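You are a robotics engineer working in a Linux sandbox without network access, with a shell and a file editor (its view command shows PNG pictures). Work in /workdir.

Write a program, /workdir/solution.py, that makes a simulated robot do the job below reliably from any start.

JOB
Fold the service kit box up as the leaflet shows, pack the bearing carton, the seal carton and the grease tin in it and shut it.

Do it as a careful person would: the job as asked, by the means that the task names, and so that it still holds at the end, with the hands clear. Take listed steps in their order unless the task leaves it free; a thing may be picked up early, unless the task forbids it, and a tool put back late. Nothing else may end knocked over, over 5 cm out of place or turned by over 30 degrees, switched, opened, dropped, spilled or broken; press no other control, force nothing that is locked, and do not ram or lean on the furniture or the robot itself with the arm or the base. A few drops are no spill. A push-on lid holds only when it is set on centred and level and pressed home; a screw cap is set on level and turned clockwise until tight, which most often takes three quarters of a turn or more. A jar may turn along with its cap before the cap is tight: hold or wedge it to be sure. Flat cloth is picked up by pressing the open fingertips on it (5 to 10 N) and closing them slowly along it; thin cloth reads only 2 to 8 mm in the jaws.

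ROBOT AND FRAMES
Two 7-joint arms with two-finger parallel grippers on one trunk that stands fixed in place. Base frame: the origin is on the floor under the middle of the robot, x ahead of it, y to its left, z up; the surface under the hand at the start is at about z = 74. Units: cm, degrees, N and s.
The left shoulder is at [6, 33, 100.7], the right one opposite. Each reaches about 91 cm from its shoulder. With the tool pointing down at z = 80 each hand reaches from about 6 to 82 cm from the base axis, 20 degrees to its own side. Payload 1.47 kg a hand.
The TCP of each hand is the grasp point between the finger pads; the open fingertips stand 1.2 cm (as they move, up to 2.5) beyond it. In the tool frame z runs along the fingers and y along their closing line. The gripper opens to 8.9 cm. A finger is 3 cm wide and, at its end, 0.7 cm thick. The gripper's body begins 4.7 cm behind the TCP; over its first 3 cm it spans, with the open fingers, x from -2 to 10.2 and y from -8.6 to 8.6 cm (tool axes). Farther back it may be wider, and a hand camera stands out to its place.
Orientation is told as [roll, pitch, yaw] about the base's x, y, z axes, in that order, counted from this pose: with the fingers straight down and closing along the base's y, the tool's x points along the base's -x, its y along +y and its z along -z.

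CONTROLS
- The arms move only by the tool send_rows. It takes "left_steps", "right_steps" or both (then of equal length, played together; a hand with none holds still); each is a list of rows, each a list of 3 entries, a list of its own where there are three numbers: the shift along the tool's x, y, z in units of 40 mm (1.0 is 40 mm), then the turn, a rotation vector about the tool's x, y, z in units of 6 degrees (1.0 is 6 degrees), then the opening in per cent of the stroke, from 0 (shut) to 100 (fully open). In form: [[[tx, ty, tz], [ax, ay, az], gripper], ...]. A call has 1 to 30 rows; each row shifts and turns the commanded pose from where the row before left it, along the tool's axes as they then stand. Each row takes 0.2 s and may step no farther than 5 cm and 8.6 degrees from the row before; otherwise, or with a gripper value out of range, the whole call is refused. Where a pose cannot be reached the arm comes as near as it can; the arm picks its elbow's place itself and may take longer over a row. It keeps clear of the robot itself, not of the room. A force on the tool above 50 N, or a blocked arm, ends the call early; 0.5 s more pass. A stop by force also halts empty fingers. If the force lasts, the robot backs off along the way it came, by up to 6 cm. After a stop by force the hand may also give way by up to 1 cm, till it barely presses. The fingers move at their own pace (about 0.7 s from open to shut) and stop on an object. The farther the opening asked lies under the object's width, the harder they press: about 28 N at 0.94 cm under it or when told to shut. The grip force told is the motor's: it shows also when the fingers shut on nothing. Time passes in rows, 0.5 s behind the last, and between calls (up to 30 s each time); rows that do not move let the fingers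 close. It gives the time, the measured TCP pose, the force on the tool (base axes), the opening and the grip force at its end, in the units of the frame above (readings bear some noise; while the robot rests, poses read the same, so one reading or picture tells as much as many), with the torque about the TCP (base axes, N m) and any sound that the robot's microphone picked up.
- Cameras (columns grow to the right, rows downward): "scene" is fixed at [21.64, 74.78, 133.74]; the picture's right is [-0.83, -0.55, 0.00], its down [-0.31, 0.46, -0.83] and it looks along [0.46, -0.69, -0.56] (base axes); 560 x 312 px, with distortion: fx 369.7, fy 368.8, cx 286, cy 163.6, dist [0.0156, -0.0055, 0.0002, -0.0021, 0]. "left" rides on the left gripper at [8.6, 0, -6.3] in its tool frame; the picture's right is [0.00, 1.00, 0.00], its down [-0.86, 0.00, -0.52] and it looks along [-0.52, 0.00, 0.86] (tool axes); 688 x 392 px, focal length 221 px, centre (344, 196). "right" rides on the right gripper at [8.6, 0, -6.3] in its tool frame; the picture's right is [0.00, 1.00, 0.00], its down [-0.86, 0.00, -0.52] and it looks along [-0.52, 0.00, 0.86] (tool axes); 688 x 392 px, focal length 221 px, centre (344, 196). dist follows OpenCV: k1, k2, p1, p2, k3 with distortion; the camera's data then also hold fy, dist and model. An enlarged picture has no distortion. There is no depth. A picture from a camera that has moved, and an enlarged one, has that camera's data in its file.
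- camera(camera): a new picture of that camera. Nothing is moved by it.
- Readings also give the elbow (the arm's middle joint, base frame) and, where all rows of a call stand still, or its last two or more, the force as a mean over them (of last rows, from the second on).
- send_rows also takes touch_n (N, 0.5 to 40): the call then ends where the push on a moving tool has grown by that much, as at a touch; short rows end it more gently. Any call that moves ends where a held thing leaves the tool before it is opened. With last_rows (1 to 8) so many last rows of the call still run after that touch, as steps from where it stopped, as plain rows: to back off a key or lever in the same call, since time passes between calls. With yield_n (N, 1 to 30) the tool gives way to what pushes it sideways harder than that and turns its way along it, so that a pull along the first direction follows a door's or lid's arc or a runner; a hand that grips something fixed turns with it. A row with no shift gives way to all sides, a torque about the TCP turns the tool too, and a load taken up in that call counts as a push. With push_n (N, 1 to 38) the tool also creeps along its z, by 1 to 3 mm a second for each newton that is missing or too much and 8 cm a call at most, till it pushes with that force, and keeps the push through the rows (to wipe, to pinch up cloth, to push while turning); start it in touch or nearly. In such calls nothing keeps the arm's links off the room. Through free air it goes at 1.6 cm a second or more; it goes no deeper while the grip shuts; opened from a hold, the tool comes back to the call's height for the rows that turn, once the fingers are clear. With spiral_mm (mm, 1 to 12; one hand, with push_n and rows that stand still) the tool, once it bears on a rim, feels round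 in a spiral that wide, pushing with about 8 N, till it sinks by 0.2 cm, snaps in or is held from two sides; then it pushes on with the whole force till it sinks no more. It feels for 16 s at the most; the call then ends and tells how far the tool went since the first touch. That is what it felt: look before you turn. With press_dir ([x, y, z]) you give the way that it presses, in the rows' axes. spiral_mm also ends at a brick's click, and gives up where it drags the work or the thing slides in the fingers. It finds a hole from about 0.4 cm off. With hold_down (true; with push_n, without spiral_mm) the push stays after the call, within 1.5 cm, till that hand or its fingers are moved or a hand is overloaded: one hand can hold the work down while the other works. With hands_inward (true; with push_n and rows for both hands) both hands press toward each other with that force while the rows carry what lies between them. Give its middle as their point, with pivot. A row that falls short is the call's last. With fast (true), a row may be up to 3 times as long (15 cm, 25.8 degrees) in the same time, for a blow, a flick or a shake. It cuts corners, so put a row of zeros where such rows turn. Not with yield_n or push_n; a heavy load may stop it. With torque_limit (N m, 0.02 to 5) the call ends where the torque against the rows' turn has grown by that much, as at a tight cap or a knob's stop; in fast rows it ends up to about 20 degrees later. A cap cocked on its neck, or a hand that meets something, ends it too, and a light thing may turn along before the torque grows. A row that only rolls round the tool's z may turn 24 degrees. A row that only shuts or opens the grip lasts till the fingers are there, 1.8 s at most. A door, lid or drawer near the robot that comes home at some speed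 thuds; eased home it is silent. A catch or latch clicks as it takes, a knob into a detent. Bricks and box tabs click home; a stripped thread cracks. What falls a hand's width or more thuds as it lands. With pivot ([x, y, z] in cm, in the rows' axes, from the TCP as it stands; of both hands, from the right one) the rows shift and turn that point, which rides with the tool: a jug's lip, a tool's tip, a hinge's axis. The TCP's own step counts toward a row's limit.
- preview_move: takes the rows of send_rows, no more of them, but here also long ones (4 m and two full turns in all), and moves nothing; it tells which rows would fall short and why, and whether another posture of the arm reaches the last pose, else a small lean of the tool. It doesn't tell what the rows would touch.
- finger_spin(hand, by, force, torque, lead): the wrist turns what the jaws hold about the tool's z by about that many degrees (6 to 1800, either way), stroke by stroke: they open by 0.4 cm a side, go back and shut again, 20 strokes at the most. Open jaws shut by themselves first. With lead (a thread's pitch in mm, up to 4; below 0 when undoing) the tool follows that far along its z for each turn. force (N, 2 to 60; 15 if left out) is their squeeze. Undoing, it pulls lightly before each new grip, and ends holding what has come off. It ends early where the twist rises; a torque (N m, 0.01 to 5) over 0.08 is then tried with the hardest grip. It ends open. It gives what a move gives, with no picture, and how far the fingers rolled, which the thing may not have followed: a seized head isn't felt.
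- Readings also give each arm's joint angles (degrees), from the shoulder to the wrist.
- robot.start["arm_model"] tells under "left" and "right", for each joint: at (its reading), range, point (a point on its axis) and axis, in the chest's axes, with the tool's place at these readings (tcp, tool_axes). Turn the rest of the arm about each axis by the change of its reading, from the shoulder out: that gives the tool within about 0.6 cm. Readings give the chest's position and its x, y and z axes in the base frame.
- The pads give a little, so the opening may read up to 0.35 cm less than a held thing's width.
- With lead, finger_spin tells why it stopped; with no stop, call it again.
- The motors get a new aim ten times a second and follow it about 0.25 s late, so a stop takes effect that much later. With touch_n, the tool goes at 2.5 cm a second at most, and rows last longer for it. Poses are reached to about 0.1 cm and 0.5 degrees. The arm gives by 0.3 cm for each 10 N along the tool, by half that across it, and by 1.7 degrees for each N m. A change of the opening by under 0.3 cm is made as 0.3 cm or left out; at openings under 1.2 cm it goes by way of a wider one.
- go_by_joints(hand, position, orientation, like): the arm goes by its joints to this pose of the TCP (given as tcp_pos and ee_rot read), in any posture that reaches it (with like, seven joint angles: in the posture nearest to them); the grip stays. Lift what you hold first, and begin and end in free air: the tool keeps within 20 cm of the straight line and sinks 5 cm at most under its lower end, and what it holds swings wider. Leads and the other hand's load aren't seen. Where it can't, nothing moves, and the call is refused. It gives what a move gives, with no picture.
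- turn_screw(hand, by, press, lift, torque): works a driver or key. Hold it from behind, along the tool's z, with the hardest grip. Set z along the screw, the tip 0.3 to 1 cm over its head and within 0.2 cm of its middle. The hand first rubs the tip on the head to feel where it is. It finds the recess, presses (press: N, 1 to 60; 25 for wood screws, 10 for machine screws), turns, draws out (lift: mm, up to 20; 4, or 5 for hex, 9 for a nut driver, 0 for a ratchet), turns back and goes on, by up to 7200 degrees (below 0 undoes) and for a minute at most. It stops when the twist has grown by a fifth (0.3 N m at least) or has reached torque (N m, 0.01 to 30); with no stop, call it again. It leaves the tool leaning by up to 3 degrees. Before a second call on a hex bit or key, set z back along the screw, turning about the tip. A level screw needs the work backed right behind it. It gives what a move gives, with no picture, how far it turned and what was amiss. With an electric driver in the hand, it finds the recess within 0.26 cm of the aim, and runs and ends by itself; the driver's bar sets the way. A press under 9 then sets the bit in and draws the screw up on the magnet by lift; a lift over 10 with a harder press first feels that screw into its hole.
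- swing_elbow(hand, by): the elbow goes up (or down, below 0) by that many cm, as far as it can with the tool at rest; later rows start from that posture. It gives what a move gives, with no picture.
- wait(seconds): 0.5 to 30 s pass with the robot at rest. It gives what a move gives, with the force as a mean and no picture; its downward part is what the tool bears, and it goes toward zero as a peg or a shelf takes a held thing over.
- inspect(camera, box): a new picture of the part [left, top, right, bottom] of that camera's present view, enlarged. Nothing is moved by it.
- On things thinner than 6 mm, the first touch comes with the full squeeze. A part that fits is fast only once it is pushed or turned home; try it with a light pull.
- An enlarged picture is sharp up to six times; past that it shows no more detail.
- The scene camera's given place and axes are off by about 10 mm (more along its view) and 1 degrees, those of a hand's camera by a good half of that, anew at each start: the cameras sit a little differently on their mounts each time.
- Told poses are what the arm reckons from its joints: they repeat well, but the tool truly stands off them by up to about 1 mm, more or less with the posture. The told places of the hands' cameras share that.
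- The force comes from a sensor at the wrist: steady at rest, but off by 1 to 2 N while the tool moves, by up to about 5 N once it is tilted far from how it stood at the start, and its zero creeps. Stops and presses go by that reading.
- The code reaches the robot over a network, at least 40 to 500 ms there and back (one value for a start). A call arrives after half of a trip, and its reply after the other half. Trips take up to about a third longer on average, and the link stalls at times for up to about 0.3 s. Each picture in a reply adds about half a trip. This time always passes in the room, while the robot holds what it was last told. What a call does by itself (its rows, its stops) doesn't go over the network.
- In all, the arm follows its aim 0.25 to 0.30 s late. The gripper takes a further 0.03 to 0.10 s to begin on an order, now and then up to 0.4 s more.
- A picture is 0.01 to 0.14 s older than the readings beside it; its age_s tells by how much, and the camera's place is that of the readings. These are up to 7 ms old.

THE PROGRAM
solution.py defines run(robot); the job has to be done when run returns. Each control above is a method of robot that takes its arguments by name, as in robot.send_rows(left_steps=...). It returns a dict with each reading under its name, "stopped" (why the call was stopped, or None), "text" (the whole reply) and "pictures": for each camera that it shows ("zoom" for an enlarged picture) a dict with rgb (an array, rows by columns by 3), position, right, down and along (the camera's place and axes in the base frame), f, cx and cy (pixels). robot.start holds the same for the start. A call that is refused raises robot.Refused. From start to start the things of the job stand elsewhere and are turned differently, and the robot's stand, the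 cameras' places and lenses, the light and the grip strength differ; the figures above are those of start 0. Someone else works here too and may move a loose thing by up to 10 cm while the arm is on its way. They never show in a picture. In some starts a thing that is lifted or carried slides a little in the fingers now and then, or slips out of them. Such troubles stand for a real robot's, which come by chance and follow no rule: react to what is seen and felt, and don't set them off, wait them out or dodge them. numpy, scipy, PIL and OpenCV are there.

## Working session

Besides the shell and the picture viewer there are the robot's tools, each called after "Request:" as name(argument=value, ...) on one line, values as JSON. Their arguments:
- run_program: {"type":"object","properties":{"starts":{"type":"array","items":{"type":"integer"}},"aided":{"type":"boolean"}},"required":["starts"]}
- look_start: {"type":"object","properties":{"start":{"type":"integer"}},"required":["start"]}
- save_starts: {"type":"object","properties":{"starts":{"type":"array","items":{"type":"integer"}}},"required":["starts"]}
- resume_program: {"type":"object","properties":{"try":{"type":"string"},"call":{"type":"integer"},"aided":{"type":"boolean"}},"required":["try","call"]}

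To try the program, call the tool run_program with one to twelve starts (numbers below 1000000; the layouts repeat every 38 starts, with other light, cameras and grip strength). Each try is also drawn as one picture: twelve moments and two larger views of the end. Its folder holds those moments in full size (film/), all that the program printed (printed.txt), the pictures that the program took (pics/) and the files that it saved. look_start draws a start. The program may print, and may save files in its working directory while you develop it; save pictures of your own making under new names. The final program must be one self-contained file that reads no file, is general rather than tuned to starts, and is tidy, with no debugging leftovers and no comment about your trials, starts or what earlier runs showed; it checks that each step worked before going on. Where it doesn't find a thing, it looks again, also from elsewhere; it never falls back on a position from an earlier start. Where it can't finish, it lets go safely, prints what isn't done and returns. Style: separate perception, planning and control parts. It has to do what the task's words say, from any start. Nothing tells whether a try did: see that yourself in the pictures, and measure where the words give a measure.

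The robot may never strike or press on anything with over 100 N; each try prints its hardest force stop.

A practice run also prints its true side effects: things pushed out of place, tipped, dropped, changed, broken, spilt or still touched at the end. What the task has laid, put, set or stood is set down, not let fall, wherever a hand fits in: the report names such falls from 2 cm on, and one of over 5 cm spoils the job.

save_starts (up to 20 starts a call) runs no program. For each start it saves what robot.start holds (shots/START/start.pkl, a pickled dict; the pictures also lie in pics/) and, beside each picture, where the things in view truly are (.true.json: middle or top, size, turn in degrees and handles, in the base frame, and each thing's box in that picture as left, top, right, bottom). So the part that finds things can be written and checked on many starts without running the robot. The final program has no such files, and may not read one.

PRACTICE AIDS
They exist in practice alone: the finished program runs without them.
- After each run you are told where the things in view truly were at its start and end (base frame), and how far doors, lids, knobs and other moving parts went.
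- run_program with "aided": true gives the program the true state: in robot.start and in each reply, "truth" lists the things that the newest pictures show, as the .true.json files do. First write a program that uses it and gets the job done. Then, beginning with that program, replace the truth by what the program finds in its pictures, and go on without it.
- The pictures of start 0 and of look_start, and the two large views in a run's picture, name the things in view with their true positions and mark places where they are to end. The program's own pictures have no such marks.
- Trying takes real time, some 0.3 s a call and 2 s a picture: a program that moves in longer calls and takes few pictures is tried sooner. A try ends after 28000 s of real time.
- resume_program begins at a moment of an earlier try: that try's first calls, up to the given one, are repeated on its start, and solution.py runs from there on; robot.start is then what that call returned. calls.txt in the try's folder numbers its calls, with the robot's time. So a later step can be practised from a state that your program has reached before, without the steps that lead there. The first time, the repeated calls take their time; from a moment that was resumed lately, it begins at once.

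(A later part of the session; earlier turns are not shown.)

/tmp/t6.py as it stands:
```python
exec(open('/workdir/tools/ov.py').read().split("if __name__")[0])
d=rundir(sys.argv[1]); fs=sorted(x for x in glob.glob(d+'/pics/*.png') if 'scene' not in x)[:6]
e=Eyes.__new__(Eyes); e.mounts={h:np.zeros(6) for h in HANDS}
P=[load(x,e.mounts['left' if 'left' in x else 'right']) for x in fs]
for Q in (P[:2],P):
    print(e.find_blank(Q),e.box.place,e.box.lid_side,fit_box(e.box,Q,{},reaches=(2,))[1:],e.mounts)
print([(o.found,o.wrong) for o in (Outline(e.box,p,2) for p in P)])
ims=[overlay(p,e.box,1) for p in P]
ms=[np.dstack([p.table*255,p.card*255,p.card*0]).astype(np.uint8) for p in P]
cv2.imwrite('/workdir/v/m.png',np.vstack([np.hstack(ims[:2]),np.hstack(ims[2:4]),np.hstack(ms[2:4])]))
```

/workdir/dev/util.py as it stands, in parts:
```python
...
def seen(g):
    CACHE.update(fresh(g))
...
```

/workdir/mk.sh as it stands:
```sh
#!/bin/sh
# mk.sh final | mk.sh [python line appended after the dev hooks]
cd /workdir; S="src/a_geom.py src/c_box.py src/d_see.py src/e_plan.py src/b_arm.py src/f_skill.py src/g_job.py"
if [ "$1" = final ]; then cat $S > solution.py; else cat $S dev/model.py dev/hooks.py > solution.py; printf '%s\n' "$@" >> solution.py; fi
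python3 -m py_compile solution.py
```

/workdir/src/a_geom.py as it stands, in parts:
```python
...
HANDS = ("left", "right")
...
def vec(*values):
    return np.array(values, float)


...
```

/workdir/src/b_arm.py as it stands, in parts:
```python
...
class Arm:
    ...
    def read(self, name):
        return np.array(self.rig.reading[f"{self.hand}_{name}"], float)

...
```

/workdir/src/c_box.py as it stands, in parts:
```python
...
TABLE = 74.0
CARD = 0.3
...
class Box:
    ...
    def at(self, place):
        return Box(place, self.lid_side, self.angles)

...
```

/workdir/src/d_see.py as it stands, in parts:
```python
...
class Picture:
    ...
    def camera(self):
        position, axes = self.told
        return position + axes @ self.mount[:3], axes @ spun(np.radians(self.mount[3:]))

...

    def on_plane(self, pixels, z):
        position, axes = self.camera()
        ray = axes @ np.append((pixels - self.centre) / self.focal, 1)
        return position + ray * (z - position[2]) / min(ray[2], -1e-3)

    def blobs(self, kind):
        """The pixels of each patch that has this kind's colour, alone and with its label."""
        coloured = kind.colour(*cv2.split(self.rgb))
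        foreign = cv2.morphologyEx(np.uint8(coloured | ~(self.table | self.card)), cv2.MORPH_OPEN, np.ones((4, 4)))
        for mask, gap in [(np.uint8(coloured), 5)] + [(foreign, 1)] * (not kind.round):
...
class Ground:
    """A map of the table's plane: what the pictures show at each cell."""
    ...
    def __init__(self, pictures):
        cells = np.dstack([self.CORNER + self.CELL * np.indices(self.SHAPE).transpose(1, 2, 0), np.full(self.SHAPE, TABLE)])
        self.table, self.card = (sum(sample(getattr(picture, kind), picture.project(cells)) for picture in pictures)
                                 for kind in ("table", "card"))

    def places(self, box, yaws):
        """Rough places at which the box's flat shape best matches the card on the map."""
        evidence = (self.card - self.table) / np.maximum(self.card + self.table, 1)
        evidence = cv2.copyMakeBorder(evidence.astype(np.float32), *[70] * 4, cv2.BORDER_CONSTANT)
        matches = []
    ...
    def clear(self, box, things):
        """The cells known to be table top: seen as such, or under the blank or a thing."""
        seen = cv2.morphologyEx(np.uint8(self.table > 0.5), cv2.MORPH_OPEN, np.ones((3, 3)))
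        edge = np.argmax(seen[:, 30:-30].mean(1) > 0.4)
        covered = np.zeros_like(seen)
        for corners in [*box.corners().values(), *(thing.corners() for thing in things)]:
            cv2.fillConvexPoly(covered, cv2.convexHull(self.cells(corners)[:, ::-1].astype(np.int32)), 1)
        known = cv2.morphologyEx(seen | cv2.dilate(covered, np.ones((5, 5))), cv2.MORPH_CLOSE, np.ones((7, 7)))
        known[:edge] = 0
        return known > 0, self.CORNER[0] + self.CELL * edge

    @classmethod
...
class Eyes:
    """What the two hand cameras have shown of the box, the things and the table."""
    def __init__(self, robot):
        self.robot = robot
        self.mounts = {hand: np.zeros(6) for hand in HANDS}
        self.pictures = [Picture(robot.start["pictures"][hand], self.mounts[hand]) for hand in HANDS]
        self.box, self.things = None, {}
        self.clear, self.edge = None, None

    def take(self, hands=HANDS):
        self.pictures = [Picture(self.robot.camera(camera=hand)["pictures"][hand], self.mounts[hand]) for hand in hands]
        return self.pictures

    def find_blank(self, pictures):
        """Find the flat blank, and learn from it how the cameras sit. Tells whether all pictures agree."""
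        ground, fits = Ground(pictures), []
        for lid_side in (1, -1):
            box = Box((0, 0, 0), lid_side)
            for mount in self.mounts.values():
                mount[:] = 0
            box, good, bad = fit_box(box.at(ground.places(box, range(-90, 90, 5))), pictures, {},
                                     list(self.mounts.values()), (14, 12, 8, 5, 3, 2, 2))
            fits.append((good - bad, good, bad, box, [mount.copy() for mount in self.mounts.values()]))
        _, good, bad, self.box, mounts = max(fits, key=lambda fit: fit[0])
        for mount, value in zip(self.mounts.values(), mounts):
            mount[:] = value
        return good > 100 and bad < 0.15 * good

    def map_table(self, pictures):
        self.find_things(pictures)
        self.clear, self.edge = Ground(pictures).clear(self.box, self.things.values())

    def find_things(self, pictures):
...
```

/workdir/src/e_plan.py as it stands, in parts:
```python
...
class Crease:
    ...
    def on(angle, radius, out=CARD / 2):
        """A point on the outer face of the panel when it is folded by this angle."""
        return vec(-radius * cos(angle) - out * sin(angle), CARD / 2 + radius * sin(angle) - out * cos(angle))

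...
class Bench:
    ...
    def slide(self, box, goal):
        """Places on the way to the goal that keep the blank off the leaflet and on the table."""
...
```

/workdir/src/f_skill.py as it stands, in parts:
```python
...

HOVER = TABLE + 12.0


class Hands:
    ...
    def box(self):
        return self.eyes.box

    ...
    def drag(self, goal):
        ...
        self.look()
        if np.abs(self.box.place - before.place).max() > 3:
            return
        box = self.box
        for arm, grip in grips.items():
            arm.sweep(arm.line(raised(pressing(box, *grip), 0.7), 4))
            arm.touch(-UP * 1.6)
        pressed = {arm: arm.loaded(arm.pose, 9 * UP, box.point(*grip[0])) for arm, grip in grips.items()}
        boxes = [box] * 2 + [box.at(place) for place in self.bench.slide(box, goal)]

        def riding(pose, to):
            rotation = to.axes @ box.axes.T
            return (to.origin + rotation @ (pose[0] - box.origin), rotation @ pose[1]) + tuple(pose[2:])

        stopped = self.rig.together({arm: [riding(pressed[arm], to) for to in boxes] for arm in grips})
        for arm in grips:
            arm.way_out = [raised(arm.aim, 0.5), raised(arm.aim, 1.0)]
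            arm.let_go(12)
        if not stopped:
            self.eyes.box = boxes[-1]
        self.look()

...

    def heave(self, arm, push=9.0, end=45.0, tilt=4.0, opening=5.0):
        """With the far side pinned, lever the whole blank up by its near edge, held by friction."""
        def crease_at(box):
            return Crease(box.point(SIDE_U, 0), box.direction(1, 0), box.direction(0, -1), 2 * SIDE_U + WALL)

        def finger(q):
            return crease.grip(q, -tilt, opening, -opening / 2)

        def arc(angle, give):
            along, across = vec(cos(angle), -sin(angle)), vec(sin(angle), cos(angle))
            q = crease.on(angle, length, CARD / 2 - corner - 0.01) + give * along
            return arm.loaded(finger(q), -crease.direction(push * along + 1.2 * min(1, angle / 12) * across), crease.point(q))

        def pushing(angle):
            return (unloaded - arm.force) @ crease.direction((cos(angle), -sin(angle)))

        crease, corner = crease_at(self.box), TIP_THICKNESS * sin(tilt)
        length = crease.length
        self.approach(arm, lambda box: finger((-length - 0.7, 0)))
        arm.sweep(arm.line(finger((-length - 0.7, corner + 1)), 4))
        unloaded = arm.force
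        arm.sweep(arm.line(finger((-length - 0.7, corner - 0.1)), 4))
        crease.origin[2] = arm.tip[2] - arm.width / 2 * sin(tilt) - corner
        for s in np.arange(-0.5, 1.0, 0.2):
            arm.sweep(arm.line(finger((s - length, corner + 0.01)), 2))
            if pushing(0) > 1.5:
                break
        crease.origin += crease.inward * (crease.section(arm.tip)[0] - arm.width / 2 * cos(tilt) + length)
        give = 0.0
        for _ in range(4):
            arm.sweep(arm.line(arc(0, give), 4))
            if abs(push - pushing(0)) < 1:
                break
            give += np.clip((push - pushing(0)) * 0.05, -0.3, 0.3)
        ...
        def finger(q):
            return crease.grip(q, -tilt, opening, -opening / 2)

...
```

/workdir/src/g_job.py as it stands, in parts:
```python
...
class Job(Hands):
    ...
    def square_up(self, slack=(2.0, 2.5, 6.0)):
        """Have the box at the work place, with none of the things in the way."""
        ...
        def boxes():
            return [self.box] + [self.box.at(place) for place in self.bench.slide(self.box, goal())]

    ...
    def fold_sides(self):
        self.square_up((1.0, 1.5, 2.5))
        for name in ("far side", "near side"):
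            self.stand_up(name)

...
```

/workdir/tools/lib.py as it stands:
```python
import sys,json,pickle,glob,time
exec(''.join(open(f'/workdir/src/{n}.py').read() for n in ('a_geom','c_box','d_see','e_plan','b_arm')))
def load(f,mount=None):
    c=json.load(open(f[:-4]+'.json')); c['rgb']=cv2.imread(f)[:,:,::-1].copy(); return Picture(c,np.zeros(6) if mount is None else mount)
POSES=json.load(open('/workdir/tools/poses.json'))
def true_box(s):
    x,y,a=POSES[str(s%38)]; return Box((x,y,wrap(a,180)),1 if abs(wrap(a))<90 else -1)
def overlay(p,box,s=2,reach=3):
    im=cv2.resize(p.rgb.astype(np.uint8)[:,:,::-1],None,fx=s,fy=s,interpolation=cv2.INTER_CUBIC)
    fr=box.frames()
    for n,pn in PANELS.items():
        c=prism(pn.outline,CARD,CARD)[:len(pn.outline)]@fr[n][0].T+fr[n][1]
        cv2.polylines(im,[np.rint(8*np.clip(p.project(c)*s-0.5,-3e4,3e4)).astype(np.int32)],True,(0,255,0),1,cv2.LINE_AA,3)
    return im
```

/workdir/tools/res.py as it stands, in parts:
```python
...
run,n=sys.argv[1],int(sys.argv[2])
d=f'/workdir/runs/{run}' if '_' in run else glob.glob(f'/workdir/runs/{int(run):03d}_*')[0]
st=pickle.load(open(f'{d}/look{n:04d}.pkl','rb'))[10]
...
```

View /workdir/v/m.png

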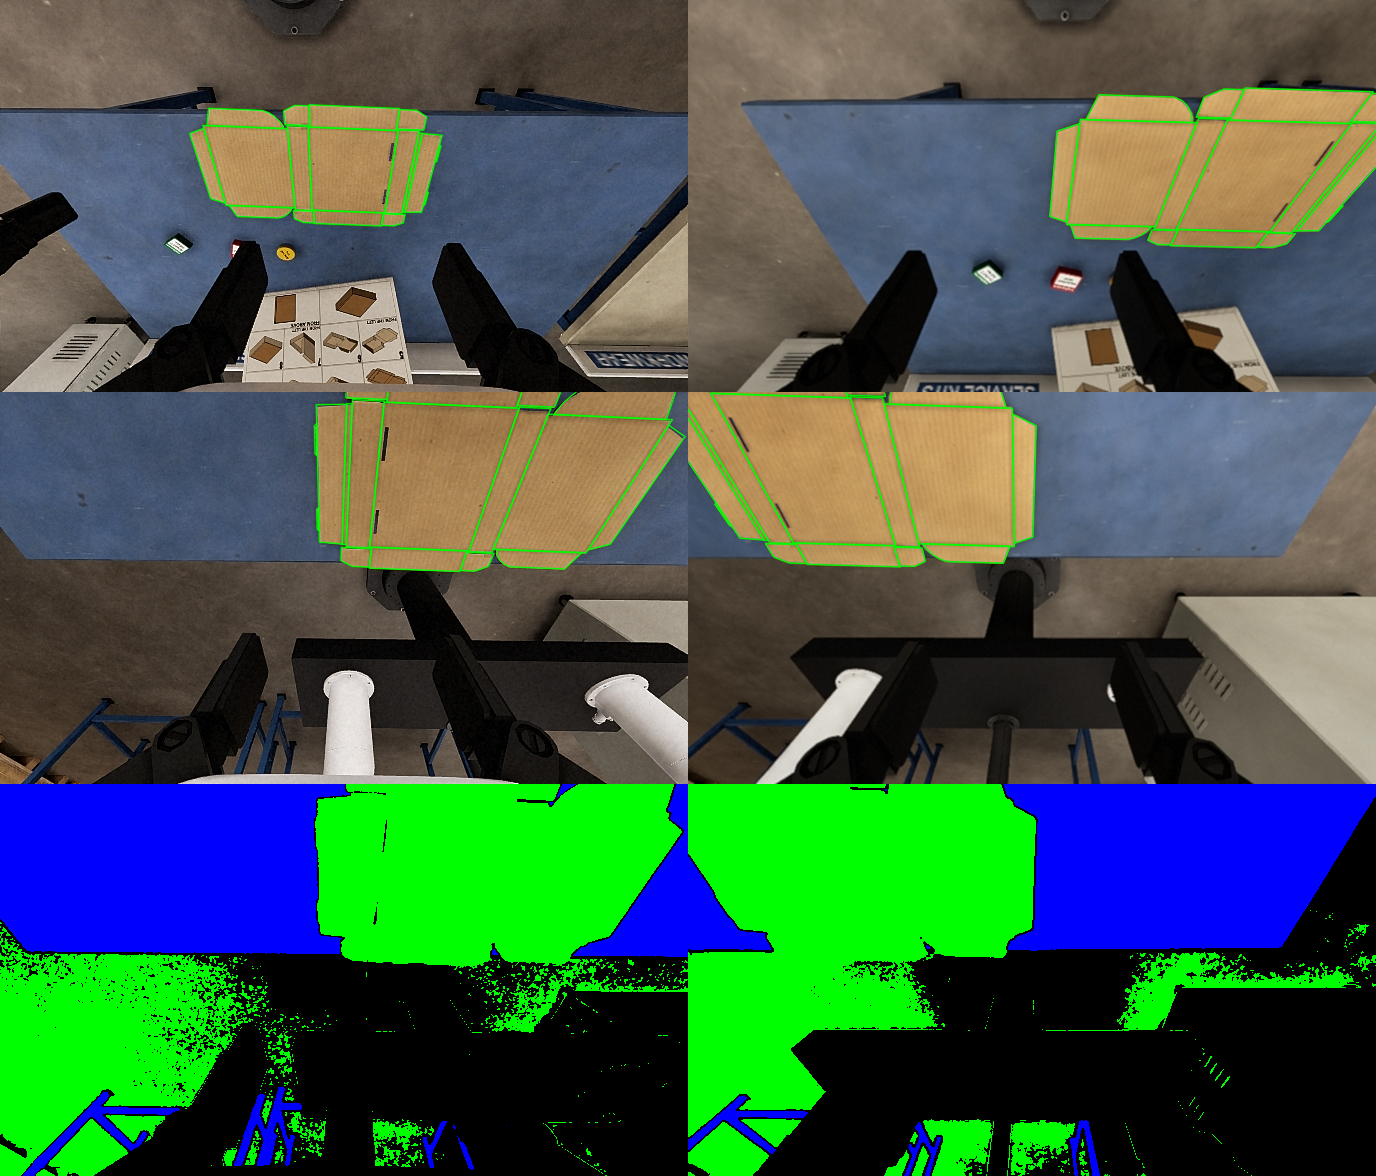

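```bash
cd /workdir && cat > tools/lg.py <<'EOF'
# lg.py run first last hand : compact call log
import sys,glob,re
run=sys.argv[1]; d=f'/workdir/runs/{run}' if '_' in run else glob.glob(f'/workdir/runs/{int(run):03d}_*')[0]
a,b=int(sys.argv[2]),int(sys.argv[3]); hs=sys.argv[4] if len(sys.argv)>4 else 'lr'
for e in re.split(r'\n(?=\d)',open(d+'/log.txt').read()):
    L=e.split('\n'); n=int(L[0].split()[0])
    if a<=n<=b:
        h=re.sub(r"[\[\]'(),]|send_rows|t=\S+|eft|ight",'',L[0])
        o=[re.sub(r'[\[\],]','',l.strip()) for l in L[1:3] if l.strip()[:1] in hs]
        print(' '.join(h.split()),'|',*o,*( [L[3].strip()] if len(L)>3 and 't' in hs else []))
EOF
python3 tools/lg.py 060_start33 97 116 r; grep -n "def heave" -A42 dev/prim*.py | cut -c1-220 | head -70
```

```text
97 r 4 | r p=41.69 -5.05 76.53 r=-4.1 -0.1 88.2 F=1.1 -0.9 2.2 w=4.97
98 r 2 | r p=41.83 -5.09 76.53 r=-4.0 -0.1 88.2 F=0.1 0.2 -0.2 w=4.97
99 r 2 | r p=42.01 -5.12 76.57 r=-4.1 -0.1 88.2 F=0.0 0.4 -0.4 w=4.97
100 r 2 | r p=42.28 -5.1 76.62 r=-4.1 -0.1 88.2 F=0.3 0.3 0.0 w=4.97
101 r 2 | r p=42.37 -5.1 76.5 r=-3.9 0.0 88.2 F=-2.0 -0.4 0.1 w=5.0
102 r 4 | r p=42.46 -5.12 76.6 r=-3.8 -0.2 88.0 F=-7.5 1.0 -0.1 w=5.11
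103 r 4 | r p=42.48 -5.12 76.58 r=-3.7 -0.1 88.1 F=-8.4 -0.4 0.0 w=5.11
104 r 6 | r p=42.51 -5.11 77.09 r=-3.7 -0.1 88.0 F=-9.1 -0.5 -0.3 w=5.11
105 r 6 | r p=42.55 -5.12 78.18 r=-3.9 -0.2 88.0 F=-7.5 0.0 0.2 w=5.11
106 r 6 | r p=42.69 -5.14 79.31 r=-3.8 -0.2 88.1 F=-8.1 0.4 -0.1 w=5.11
107 r 6 | r p=42.87 -5.16 80.38 r=-3.7 -0.1 88.1 F=-8.4 -1.6 0.4 w=5.11
108 r 6 | r p=43.13 -5.18 81.55 r=-3.8 -0.1 88.1 F=-8.2 0.2 0.8 w=5.11
109 r 6 | r p=43.42 -5.2 82.69 r=-3.8 -0.2 88.0 F=-7.6 -0.1 1.0 w=5.11
110 r 6 | r p=43.88 -5.22 84.07 r=-3.8 -0.2 88.0 F=-7.9 -0.1 1.6 w=5.11
111 r 6 | r p=44.66 -5.27 85.84 r=-3.8 -0.2 88.1 F=-7.8 -0.6 2.4 w=5.11
112 r 6 | r p=45.51 -5.28 87.47 r=-3.8 -0.2 88.1 F=-8.1 -1.4 3.1 w=5.14
113 r 6 | r p=46.54 -5.32 89.09 r=-3.8 -0.2 88.1 F=-8.4 -1.6 4.0 w=5.14
114 r 6 | r p=47.69 -5.4 90.62 r=-3.9 -0.2 88.1 F=-8.2 -1.7 4.5 w=5.14
115 r 6 | r p=48.93 -5.43 92.01 r=-3.8 -0.3 88.0 F=-8.2 -1.3 5.0 w=5.14
116 r 29 | r p=40.5 -5.13 79.8 r=-4.5 -0.4 87.8 F=0.5 0.7 0.1 w=4.97
dev/prim.py:20:def heave(g,arm,getS,name,end,Fa,Fp,back,high=0.0,alpha=6,verbose=False):
dev/prim.py-21-    S=getS(); L=S.L; w=5
dev/prim.py-22-    hover(arm,S.grip((-L-0.6,0),-alpha,w,-w/2)); pic(g,arm.hand); S=getS()
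dev/prim.py-23-    cz=TIP_THICKNESS*sin(alpha)
dev/prim.py-24-    corner=lambda:(arm.tip-S.o)@S.n-arm.width/2*cos(alpha)
dev/prim.py-25-    arm.move(*S.grip((-L-0.5,cz+1),-alpha,w,-w/2),rows=4); F0=arm.force; arm.move(*S.grip((-L-0.5,cz-0.1),-alpha,w,-w/2),rows=3)
dev/prim.py-26-    z=arm.tip[2]-arm.width/2*sin(alpha)-S.o[2]; print(' down',S.read(arm))
dev/prim.py-27-    S.o=S.o+UP*(z-cz)
dev/prim.py-28-    def pose(q,F): return arm.loaded(S.grip(q,-alpha,w,-w/2),-S.D(F),S.P(q))
dev/prim.py-29-    for _ in range(4):
dev/prim.py-30-        arm.follow(between(arm.aim,pose((-L,cz+0.04),(Fa,0)),rows=3)); print(' edge',S.read(arm))
dev/prim.py-31-        push=-(arm.force-F0)@S.n
dev/prim.py-32-        S.o=S.o+S.n*(Fa-push)*0.07
dev/prim.py-33-        if abs(Fa-push)<0.8: break
dev/prim.py-34-    def arc(phi):
dev/prim.py-35-        f=Fp*min(1,phi/10)
dev/prim.py-36-        q=S.on(phi,L,0.15-cz-0.04-high)-vec(0,high)
dev/prim.py-37-        return pose(q,Fa*vec(cos(phi),-sin(phi))+f*vec(sin(phi),cos(phi)))
dev/prim.py-38-    n=int(max(12,end*L/57/1.0))
dev/prim.py-39-    way=[arc(x) for x in end*np.linspace(0,1,n+1)[1:]**1.3]
dev/prim.py-40-    for i in range(0,n,5 if verbose else 30):
dev/prim.py-41-        arm.follow(way[i:i+(5 if verbose else 30)]); print(' heave',S.read(arm),ang(g,name))
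dev/prim.py-42-    way=[arc(x) for x in np.linspace(end,back,8)[1:]]
dev/prim.py-43-    arm.follow(way+between(way[-1],(way[-1][0]-S.n*2.5,way[-1][1]),rows=3)); print(' heaved',ang(g,name))
dev/prim.py-44-    if truth(g)[name]['now']<3: raise SystemExit
dev/prim.py-45-def hold(g,H,B,u,v,lean,N,z=0.3,cam=None):
dev/prim.py-46-    R=B.R@tool_axes(-UP-vec(*lean,0),vec(0,np.sign(lean[1]),0) if cam is None else vec(*cam,0))
dev/prim.py-47-    low=vec(-1.5*np.sign(R[2,0]) if abs(R[2,0])>0.02 else 0,0,0)
dev/prim.py-48-    hover(H,at(B.P(u,v,0),R,0,low))
dev/prim.py-49-    H.move(*at(B.P(u,v,z+0.6),R,0,low),rows=5)
dev/prim.py-50-    H.touch(-UP*1.5,step=0.3)
dev/prim.py-51-    H.press_down(N,B.P(u,v,z))
dev/prim.py-52-def lift(g,arm,getS,name,alpha=15,end=112,Fp=5.7):
dev/prim.py-53-    S=getS(); L=S.L; w=5
dev/prim.py-54-    hover(arm,S.grip((-L-0.6,0),-alpha,w,-w/2)); pic(g,arm.hand); S=getS(); rest=truth(g)[name]['now']
dev/prim.py-55-    cz=TIP_THICKNESS*sin(alpha)
dev/prim.py-56-    face=vec(-sin(alpha),cos(alpha)); m=min(1.0,(S.on(rest,L)[1]-cz-0.05)/cos(alpha)); q=S.on(rest,L)-face*m-vec(0.7,0)
dev/prim.py-57-    arm.move(*S.grip(q+[0,1.5],-alpha,w,-w/2),rows=4); arm.move(*S.grip(q,-alpha,w,-w/2),rows=3)
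dev/prim.py-58-    way=[]; r=L-0.8
dev/prim.py-59-    for phi in np.r_[rest,rest,np.arange(rest+3,end,4),end]:
dev/prim.py-60-        f=Fp*min(1,(phi-rest+1)/12); k=np.clip((phi-45)/(45-alpha),0,1)
dev/prim.py-61-        gam=(alpha+14)*(1-k)+k*(90-phi)
dev/prim.py-62-        q=S.on(phi,L)-face*(m*(1-k)+0.8*k) if phi<90-alpha else S.on(phi,r)
--
dev/prim2.py:1:def heave(g,arm,getS,name,end,Fa=9.0,Fp=1.2,high=0.0,alpha=4,verbose=False):
dev/prim2.py-2-    S=getS(); L=S.L; w=5
dev/prim2.py-3-    hover(arm,S.grip((-L-0.8,0),-alpha,w,-w/2)); pic(g,arm.hand); S=getS()
dev/prim2.py-4-    cz=TIP_THICKNESS*sin(alpha)
dev/prim2.py-5-    arm.move(*S.grip((-L-0.8,cz+1),-alpha,w,-w/2),rows=4); F0=arm.force; arm.move(*S.grip((-L-0.8,cz-0.1),-alpha,w,-w/2),rows=4)
dev/prim2.py-6-    z=arm.tip[2]-arm.width/2*sin(alpha)-S.o[2]
dev/prim2.py-7-    if verbose: print(' down',S.read(arm))
dev/prim2.py-8-    S.o=S.o+UP*(z-cz)
dev/prim2.py-9-    def arc(phi,give):
dev/prim2.py-10-        f=Fp*min(1,phi/12); rad=vec(cos(phi),-sin(phi))
dev/prim2.py-11-        q=S.on(phi,L,0.15-cz-0.01-high)-vec(0,high)+give*rad
dev/prim2.py-12-        return arm.loaded(S.grip(q,-alpha,w,-w/2),-S.D(Fa*rad+f*vec(sin(phi),cos(phi))),S.P(q))
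dev/prim2.py-13-    def push(phi): return -(arm.force-F0)@S.D((cos(phi),-sin(phi)))
dev/prim2.py-14-    for r in np.arange(-L-0.6,-L+1.0,0.2):
dev/prim2.py-15-        arm.move(*S.grip((r,cz+0.01),-alpha,w,-w/2),rows=2)
dev/prim2.py-16-        if push(0)>1.5: break
dev/prim2.py-17-    S.o=S.o+S.n*((arm.tip-S.o)@S.n-arm.width/2*cos(alpha)+L); give=0
dev/prim2.py-18-    for _ in range(4):
dev/prim2.py-19-        arm.follow(between(arm.aim,arc(0,give),rows=4))
dev/prim2.py-20-        if abs(Fa-push(0))<1: break
dev/prim2.py-21-        give+=np.clip((Fa-push(0))*0.05,-0.3,0.3)
dev/prim2.py-22-    print(' edge',round(r+L,2),round(give,2),S.read(arm))
dev/prim2.py-23-    phis=np.r_[0,1.5,4,7,10,13,16,20,np.arange(25,end,5),end]
dev/prim2.py-24-    for a,b in zip(phis,phis[1:]):
dev/prim2.py-25-        arm.follow([arc(x,give) for x in np.linspace(a,b,7)[1:]])
dev/prim2.py-26-        if verbose: print(' heave',round(give,2),S.read(arm),ang(g,name)[:10])
```

```bash
cd /workdir && python3 - <<'EOF'
p='src/d_see.py'; s=open(p).read()
s=s.replace('''    def on_plane(self, pixels, z):
        position, axes = self.camera()
        ray = axes @ np.append((pixels - self.centre) / self.focal, 1)
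        return position + ray * (z - position[2]) / min(ray[2], -1e-3)
''','''    def on_plane(self, pixels, z):
        position, axes = self.camera()
        rays = (pixels - self.centre) / self.focal @ axes[:, :2].T + axes[:, 2]
        return position + rays * (z - position[2]) / np.minimum(rays[..., 2:], -1e-3)

    def ignore_floor(self, edge):
        """The floor before the table's edge has much the colour of card."""
        self.card &= self.on_plane(np.indices(self.card.shape[::-1]).T + 0.5, TABLE)[..., 0] > edge - 0.5
''')
s=s.replace('''                                 for kind in ("table", "card"))

    def places''','''                                 for kind in ("table", "card"))
        self.seen = cv2.morphologyEx(np.uint8(self.table > 0.5), cv2.MORPH_OPEN, np.ones((3, 3)))
        self.first_row = np.argmax(self.seen[:, 30:-30].mean(1) > 0.25)
        self.edge = self.CORNER[0] + self.CELL * self.first_row

    def places''')
s=s.replace('''        seen = cv2.morphologyEx(np.uint8(self.table > 0.5), cv2.MORPH_OPEN, np.ones((3, 3)))
        edge = np.argmax(seen[:, 30:-30].mean(1) > 0.4)
        covered = np.zeros_like(seen)
''','''        covered = np.zeros_like(self.seen)
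''')
s=s.replace('''cv2.morphologyEx(seen | cv2.dilate(covered, np.ones((5, 5))), cv2.MORPH_CLOSE, np.ones((7, 7)))
        known[:edge] = 0
        return known > 0, self.CORNER[0] + self.CELL * edge
''','''cv2.morphologyEx(self.seen | cv2.dilate(covered, np.ones((5, 5))), cv2.MORPH_CLOSE, np.ones((7, 7)))
        known[:self.first_row] = 0
        return known > 0
''')
s=s.replace('''self.mounts[hand]) for hand in hands]
        return self.pictures
''','''self.mounts[hand]) for hand in hands]
        for picture in self.pictures:
            picture.ignore_floor(self.edge)
        return self.pictures
''')
s=s.replace("self.clear, self.edge = None, None","self.clear, self.edge = None, 0.0")
s=s.replace('''        ground, fits = Ground(pictures), []
''','''        edge = Ground(pictures).edge
        for picture in pictures:
            picture.ignore_floor(edge)
        ground, fits = Ground(pictures), []
''')
s=s.replace('''        self.clear, self.edge = Ground(pictures).clear(self.box, self.things.values())
''','''        ground = Ground(pictures)
        self.clear, self.edge = ground.clear(self.box, self.things.values()), ground.edge
''')
s=s.replace("return good > 100 and bad < 0.15 * good","return good > 100 and bad < 0.2 * good")
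open(p,'w').write(s)

p='src/f_skill.py'; s=open(p).read()
s=s.replace('''            q = crease.on(angle, length, CARD / 2 - corner - 0.01) + give * along
''','''            q = crease.on(angle, length, CARD / 2 - corner - 0.01) + give * along - (0, dip * (angle == 0))
''')
s=s.replace("def heave(self, arm, push=9.0, end=45.0, tilt=4.0, opening=5.0):","def heave(self, arm, push=9.0, end=45.0, tilt=4.0, opening=5.0, dip=0.08):")
s=s.replace('''finger((s - length, corner + 0.01)), 2))
            if pushing(0) > 1.5:''','''finger((s - length, corner - dip)), 2))
            if pushing(0) > 3:''')
s=s.replace("self.bench.slide(box, goal)]","self.bench.slide(box, goal + np.clip(goal - box.place, -SLIP, SLIP))]")
s=s.replace("HOVER = TABLE + 12.0\n","HOVER = TABLE + 12.0\nSLIP = vec(0.1, 0.1, 1.5)\n")
s=s.replace("            self.eyes.box = boxes[-1]\n","            self.eyes.box = box.at(goal)\n")
open(p,'w').write(s)
p='src/g_job.py'; s=open(p).read()
s=s.replace("self.square_up((1.0, 1.5, 2.5))","self.square_up((1.0, 1.5, 3.0))")
open(p,'w').write(s)
EOF
python3 /tmp/t6.py 060_start4 | grep -o "^True.*) {\|^False.*) {\|^\[.*"; cat > /tmp/t7.py <<'EOF'
exec(open('/workdir/tools/lib.py').read())
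out=[]
for s in range(38):
    e=Eyes.__new__(Eyes); e.mounts={h:np.zeros(6) for h in HANDS}
    P=[load(f'/workdir/shots/{s}/pics/000_{h}.png',e.mounts[h]) for h in HANDS]
    ok=e.find_blank(P); t=true_box(s); err=np.abs(e.box.place-t.place)
    out.append(f"{s}:{Ground(P).edge}"+('' if ok and err.max()<1 and e.box.lid_side==t.lid_side else f' {ok} {err.round(1)}'))
print(*out)
EOF
python3 /tmp/t7.py; ./mk.sh
```

```text
True [51.94842837 21.41272937 -1.75355777] -1 (293, 9) {
True [51.96189053 21.51060227 -2.04578608] -1 (694, 28) {
[(162, 0), (140, 0), (88, 0), (66, 1), (133, 0), (132, 0)]
0:40.0 1:35.5 2:38.5 3:40.0 4:40.0 5:35.0 6:35.5 7:30.0 8:39.0 9:30.5 10:35.5 11:35.0 12:34.0 13:35.5 14:34.5 15:26.0 True [1. 0. 0.] 16:39.0 17:36.0 18:35.0 19:35.5 20:38.5 21:40.0 22:35.0 23:27.5 24:22.5 25:37.0 26:31.5 True [1.1 0.2 0.7] 27:31.0 28:36.5 29:29.5 30:37.0 31:34.5 32:35.5 33:33.0 34:35.0 35:29.5 36:30.0 37:35.0
```

Request:
run_program(starts=[33,4], aided=true)

```text
start 33: the program ran to its end; ended at 1029 s after 559 calls; force stops 0; side effects: none; picture: runs/061_start33/film.png
truly, at the start (base frame, cm): service kit box middle [53.2, -4.5, 74.1], turned -7.0 degrees; bearing carton middle [48.8, -34.0, 74.8], turned 114.0 degrees; service kit box inside top [53.3, -4.3, 74.3], turned -7.0 degrees; seal carton middle [58.8, -47.4, 74.8], turned 176.0 degrees; grease tin middle [73.7, 26.6, 74.9], turned 94.0 degrees; service kit box left back ear middle [43.5, 6.8, 74.1], turned to 0.0 degrees (shut 90.0, open 0.0); service kit box left lid wing middle [45.5, 16.5, 74.1], turned to 0.0 degrees (shut 90.0, open 0.0); service kit box left side middle [42.3, -3.1, 74.1], turned to 0.0 degrees (shut 90.0, open 0.0); service kit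 box back wall middle [54.4, 5.6, 74.1], turned to -0.0 degrees (shut 90.0, open 0.0); service kit box lid middle [55.6, 15.0, 74.1], turned to 0.0 degrees (shut 90.0, open 0.0); service kit box left front ear middle [41.1, -13.2, 74.1], turned to 0.0 degrees (shut 90.0, open 0.0); service kit box inner wall middle [51.5, -18.9, 74.1], turned to 0.0 degrees (shut 90.0, open 0.0); service kit box wall top middle [51.8, -16.7, 74.1], turned to 0.0 degrees (shut 90.0, open 0.0); service kit box front wall middle [52.1, -14.5, 74.1], turned to -0.0 degrees (shut 90.0, open 0.0); service kit box lid flap middle [56.6, 24.1, 74.1], turned to 0.0 degrees (shut 90.0, open 0.0); service kit box right lid wing middle [65.7, 14.1, 74.1], turned to 0.0 degrees (shut 90.0, open 0.0)
truly, at the end (base frame, cm): service kit box inside top [53.6, -5.5, 74.3], turned -2.0 degrees; service kit box wall top middle [53.4, -13.6, 78.0], turned to 80.8 degrees (shut 90.0, open 0.0); service kit box front wall middle [53.4, -13.9, 76.1], turned to 89.3 degrees (shut 90.0, open 0.0); service kit box inner wall middle [53.4, -13.2, 76.2], turned to 98.1 degrees (shut 90.0, open 0.0); service kit box lid middle [53.6, -5.2, 77.6], turned to 92.7 degrees (shut 90.0, open 0.0); service kit box right side middle [62.8, -6.0, 76.1], turned to 89.2 degrees (shut 90.0, open 0.0); service kit box left side middle [44.4, -5.5, 76.1], turned to 89.2 degrees (shut 90.0, open 0.0); service kit box back wall middle [53.8, 2.5, 76.1], turned to 89.8 degrees (shut 90.0, open 0.0); leaflet middle [90.1, -3.4, 87.3], turned -72.0 degrees
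truly, parts that move: service kit box left back ear turns from 90 (shut) to 0 (open) degrees: 0 at the start, -78.9 to 148.1 on the way, 89.5 at the end; service kit box left lid wing turns from 90 (shut) to 0 (open) degrees: 0 at the start, -0.1 to 172 on the way, 101.5 at the end; service kit box left side turns from 90 (shut) to 0 (open) degrees: 0 at the start, -0.1 to 160.8 on the way, 89.2 at the end; service kit box back wall turns from 90 (shut) to 0 (open) degrees: -0 at the start, -1.7 to 90.7 on the way, 89.8 at the end; service kit box lid turns from 90 (shut) to 0 (open) degrees: 0 at the start, -1.9 to 92.7 on the way, 92.7 at the end; service kit box left front ear turns from 90 (shut) to 0 (open) degrees: 0 at the start, -78.9 to 150.4 on the way, 89.5 at the end; service kit box inner wall turns from 90 (shut) to 0 (open) degrees: 0 at the start, -1.1 to 109.1 on the way, 98.1 at the end; service kit box wall top turns from 90 (shut) to 0 (open) degrees: 0 at the start, 0 to 98.1 on the way, 80.8 at the end
1/89
   !!@298 heard: click, click
seat_front@305 4.04 | fS=90 nS=90 fFE=90 nFE=90 fBE=77 nBE=77 FW=89 WT=92 IW=87 
  look@307  (115, 14) [ 0.03 -0.03  0.12] FW=91/89
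== fold the wings and the flap @307 t=553.4
  look@315  (439, 14) [-0.04  0.   -0.14] FW=93/89
  look@319  (363, 8) [-0.09 -0.11  0.11] FW=97/89
  look@324  (203, 14) [-0.05 -0.07  0.11] FW=96/89
tip_over@332 nW 37 1  | nW=13 
  look@340  (428, 21) [-0.05 -0.02 -0.12] nW=9/13
  look@344  (319, 41) [-0.05 -0.12 -0.29] FW=97/89
  look@349  (200, 16) [-0.04 -0.07 -0.05] FW=96/89
tip_over@357 fW 37 1  | fW=13 
  look@365  (420, 40) [-0.04 -0.03  0.  ] FW=94/89 fW=15/13
  look@369  (373, 41) [-0.02 -0.04  0.17] FW=95/89
  look@374  (204, 18) [-0.02 -0.08 -0.23] FW=95/89
tip_over@382 FL 43  | FL=18 
  look@390  (427, 23) [-0.07 -0.08  0.08] FL=15/18
  look@394  (263, 23) [-0.07  0.07  0.16] FW=94/89
  look@399  (151, 1) [-0.01  0.07 -0.01] FW=94/89
lift@403 nW 4  | nW=43 
  look@405  (84, 1) [ 0.05  0.1  -0.06] FW=94/89 nW=47/43
overbend@408 nW 150 0 0  | nW=60 
  look@410  (92, 0) [-0.04  0.09 -0.13] FW=94/89 nW=64/60
overbend@417 nW 150 14 3  | nW=102 
  look@419  (89, 3) [-0.05  0.13  0.03] FW=94/89 nW=104/102
lift@423 fW 4  | fW=40 
  look@425  (96, 0) [-0.18  0.13 -0.04] FW=94/89 fW=45/40
overbend@431 fW 150 14 3  | fW=100 
  look@433  (84, 5) [-0.06  0.14  0.03] FW=94/89 fW=102/100
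lift@437 FL 4  | FL=40 
  look@439  (87, 8) [-0.05 -0.14  0.12] FW=95/89 FL=38/40
== fold the back wall @439 t=804.1
  look@447  (427, 22) [-0.06 -0.08  0.04] FW=94/89
  look@451  (283, 51) [-0.09 -0.07  0.21] FL=35/40
  look@456  (188, 12) [-0.05 -0.04 -0.04] FW=94/89 FL=34/40
tip_over@464 BW 60  | BW=16 
  look@472  (456, 20) [-0.09 -0.07 -0.02] FW=94/89 WT=98/81 IW=93/98 BW=13/16
== pack the cartons and the tin @472 t=865.0
transfer@481 b -1 True |  
  look@486  (381, 20) [-0.09  0.03 -0.15] WT=97/81 IW=93/98
transfer@501 s -1 True |  
  look@507  (376, 16) [-0.12  0.   -0.18] FW=94/89 WT=98/81 IW=93/98
transfer@519 g -2 True |  
  look@524  (392, 17) [-0.1   0.01 -0.19] FW=94/89 WT=97/81 IW=92/98
== shut the lid @524 t=964.7
  look@527  (371, 5) [-0.04 -0.01 -0.08] WT=96/81 IW=91/98
shut_lid@552  | fS=89 nS=89 fFE=90 nFE=90 fBE=90 nBE=90 FW=89 WT=81 IW=98 BW=90 LID=93 fW=100 nW=102 FL=87 
  look@559  (412, 95) [-0.03 -0.04  0.08] FW=94/89 WT=99/81 IW=93/98 BW=92/90 LID=83/93
The box is folded, packed and shut.
end fS=89 nS=89 fFE=90 nFE=90 fBE=90 nBE=90 FW=89 WT=81 IW=98 BW=90 LID=93 fW=100 nW=102 FL=87 cpu 27

start 4: the program ran to its end; ended at 442 s after 266 calls; force stops 0; side effects: none; picture: runs/061_start4/film.png
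truly, at the start (base frame, cm): service kit box middle [51.9, 21.7, 74.1], turned 178.0 degrees; bearing carton middle [73.1, -5.1, 74.8], turned -107.0 degrees; service kit box inside top [51.9, 21.5, 74.3], turned 178.0 degrees; seal carton middle [71.2, -20.7, 74.8], turned -147.0 degrees; grease tin middle [73.3, 5.9, 74.9], turned -154.0 degrees; service kit box lid flap middle [51.0, -7.0, 74.1], turned to 0.0 degrees (shut 90.0, open 0.0); service kit box right lid wing middle [41.1, 2.2, 74.1], turned to 0.0 degrees (shut 90.0, open 0.0); service kit box lid middle [51.3, 2.1, 74.1], turned to 0.0 degrees (shut 90.0, open 0.0); service kit box left lid wing middle [61.4, 1.5, 74.1], turned to 0.0 degrees (shut 90.0, open 0.0); service kit box right side middle [40.9, 22.1, 74.1], turned to 0.0 degrees (shut 90.0, open 0.0); service kit box right back ear middle [40.6, 12.1, 74.1], turned to 0.0 degrees (shut 90.0, open 0.0); service kit box back wall middle [51.6, 11.6, 74.1], turned to -0.0 degrees (shut 90.0, open 0.0); service kit box right front ear middle [41.3, 32.2, 74.1], turned to 0.0 degrees (shut 90.0, open 0.0); service kit box front wall middle [52.3, 31.8, 74.1], turned to -0.0 degrees (shut 90.0, open 0.0); service kit box left back ear middle [62.6, 11.3, 74.1], turned to 0.0 degrees (shut 90.0, open 0.0); service kit box wall top middle [52.4, 34.0, 74.1], turned to 0.0 degrees (shut 90.0, open 0.0)
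truly, at the end (base frame, cm): service kit box middle [53.6, 7.1, 74.2], turned -178.0 degrees; bearing carton middle [73.1, -5.1, 74.8], turned -107.0 degrees; service kit box inside top [53.6, 6.9, 74.3], turned -178.0 degrees; seal carton middle [71.2, -20.7, 74.8], turned -147.0 degrees; grease tin middle [73.3, 5.9, 74.9], turned -154.0 degrees; service kit box lid flap middle [54.5, -21.6, 74.2], turned to 0.0 degrees (shut 90.0, open 0.0); service kit box inner wall middle [53.2, 21.6, 74.3], turned to -0.0 degrees (shut 90.0, open 0.0); service kit box wall top middle [53.3, 19.4, 74.2], turned to -0.0 degrees (shut 90.0, open 0.0); service kit box front wall middle [53.3, 17.2, 74.2], turned to 1.2 degrees (shut 90.0, open 0.0); service kit box lid middle [54.2, -12.5, 74.1], turned to 0.0 degrees (shut 90.0, open 0.0); service kit box left front ear middle [64.3, 17.6, 74.6], turned to 0.2 degrees (shut 90.0, open 0.0); service kit box right front ear middle [42.3, 17.0, 74.2], turned to 0.0 degrees (shut 90.0, open 0.0); service kit box right lid wing middle [44.1, -13.1, 74.2], turned to 0.1 degrees (shut 90.0, open 0.0); service kit box left lid wing middle [64.3, -12.5, 74.2], turned to 1.4 degrees (shut 90.0, open 0.0); service kit box left side middle [64.6, 7.4, 74.6], turned to 13.7 degrees (shut 90.0, open 0.0); service kit box back wall middle [53.9, -3.0, 74.1], turned to -0.0 degrees (shut 90.0, open 0.0)
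truly, parts that move: service kit box lid flap turns from 90 (shut) to 0 (open) degrees: 0 at the start, 0 to 0 on the way, 0 at the end; service kit box right lid wing turns from 90 (shut) to 0 (open) degrees: 0 at the start, 0 to 0.1 on the way, 0.1 at the end; service kit box lid turns from 90 (shut) to 0 (open) degrees: 0 at the start, 0 to 1 on the way, 0 at the end; service kit box left lid wing turns from 90 (shut) to 0 (open) degrees: 0 at the start, 0 to 4 on the way, 1.4 at the end; service kit box right side turns from 90 (shut) to 0 (open) degrees: 0 at the start, 0 to 7.1 on the way, 1.4 at the end; service kit box right back ear turns from 90 (shut) to 0 (open) degrees: 0 at the start, 0 to 0.1 on the way, 0.1 at the end; service kit box back wall turns from 90 (shut) to 0 (open) degrees: -0 at the start, -0 to 12.2 on the way, -0 at the end; service kit box right front ear turns from 90 (shut) to 0 (open) degrees: 0 at the start, 0 to 0 on the way, 0 at the end
== find the blank @0 t=0.0
survey [51.9 21.5 -2. ] -1 [ 0.01 -0.18 -0.23] edge 38.5 goal [53.2  5.5  0. ] [-0.22  0.06 -0.26  0.04 -0.51 -0.4 ] [ 0.6  -0.23  0.08  0.09 -0.65  0.2 ] ('b', array([-0.3,  0. ])) ('s', array([ 1.1, -0.1])) ('g', array([0.2, 0.1]))
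== fold the sides up @14 t=25.6
drag@31  |  [53.4  6.9  1.6]
  look@36  (255, 30) [ 0.04 -0.18 -0.15]
heave@50  |  
  look@59  (351, 27) [-0.02 -0.15 -0.04] fS=-0/-0
  look@63  (244, 40) [ 0.07 -0.17 -0.15]
heave@79  |  
  look@88  (353, 24) [ 0.03 -0.13 -0.1 ] fS=-1/0
heave@109  |  
  look@118  (351, 28) [ 0.02 -0.15 -0.04] fS=-1/-0
  look@122  (265, 26) [ 0.08 -0.16 -0.15]
heave@137  |  
  look@146  (356, 24) [ 0.05 -0.15 -0.15] fS=-1/-0
  look@150  (253, 35) [ 0.09 -0.17 -0.18]
  look@155  (127, 8) [ 0.01 -0.15 -0.08]
heave@165  |  
  look@174  (352, 29) [ 0.03 -0.14 -0.07] fS=-1/-0
heave@191  |  
  look@200  (350, 29) [-0.01 -0.11 -0.21] fS=-0/-0
  look@209  (135, 4) [ 0.03 -0.16 -0.07]
heave@217  |  
  look@226  (357, 22) [ 0.03 -0.16 -0.07] fS=-1/0
  look@230  (252, 40) [ 0.08 -0.17 -0.11]
heave@257  | fS=9 fW=2 
  look@266  (347, 27) [ 0.09 -0.14 -0.32] fS=16/14
Stopped: raising the far side did not work. Not done: fold the sides up; fold the ears in; roll the front wall over and lock it; fold the wings and the flap; fold the back wall; pack the cartons and the tin; shut the lid.
end fS=14 cpu 12
```

```bash
ls -la --time-style=full-iso /workdir/runs/061*/ | grep -E "runs|printed|calls|look00[23]"
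```

```text
/workdir/runs/061_start33/:
-rw-r--r--  1 agent agent   12056 1970-01-01 00:00:00.000000000 +0000 calls.txt
-rw-r--r--  1 agent agent    2025 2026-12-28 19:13:49.584511005 +0000 look0022.pkl
-rw-r--r--  1 agent agent    2025 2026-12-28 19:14:17.010704402 +0000 look0031.pkl
-rw-r--r--  1 agent agent    2025 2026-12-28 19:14:24.053803036 +0000 look0036.pkl
-rw-r--r--  1 agent agent    4557 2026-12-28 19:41:45.702264340 +0000 printed.txt
/workdir/runs/061_start4/:
-rw-r--r--  1 agent agent    5664 1970-01-01 00:00:00.000000000 +0000 calls.txt
-rw-r--r--  1 agent agent    1969 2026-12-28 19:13:52.707635669 +0000 look0022.pkl
-rw-r--r--  1 agent agent    1969 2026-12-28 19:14:25.603028032 +0000 look0031.pkl
-rw-r--r--  1 agent agent    1969 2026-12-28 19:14:35.085516725 +0000 look0036.pkl
-rw-r--r--  1 agent agent    1382 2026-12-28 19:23:53.190864330 +0000 printed.txt
```

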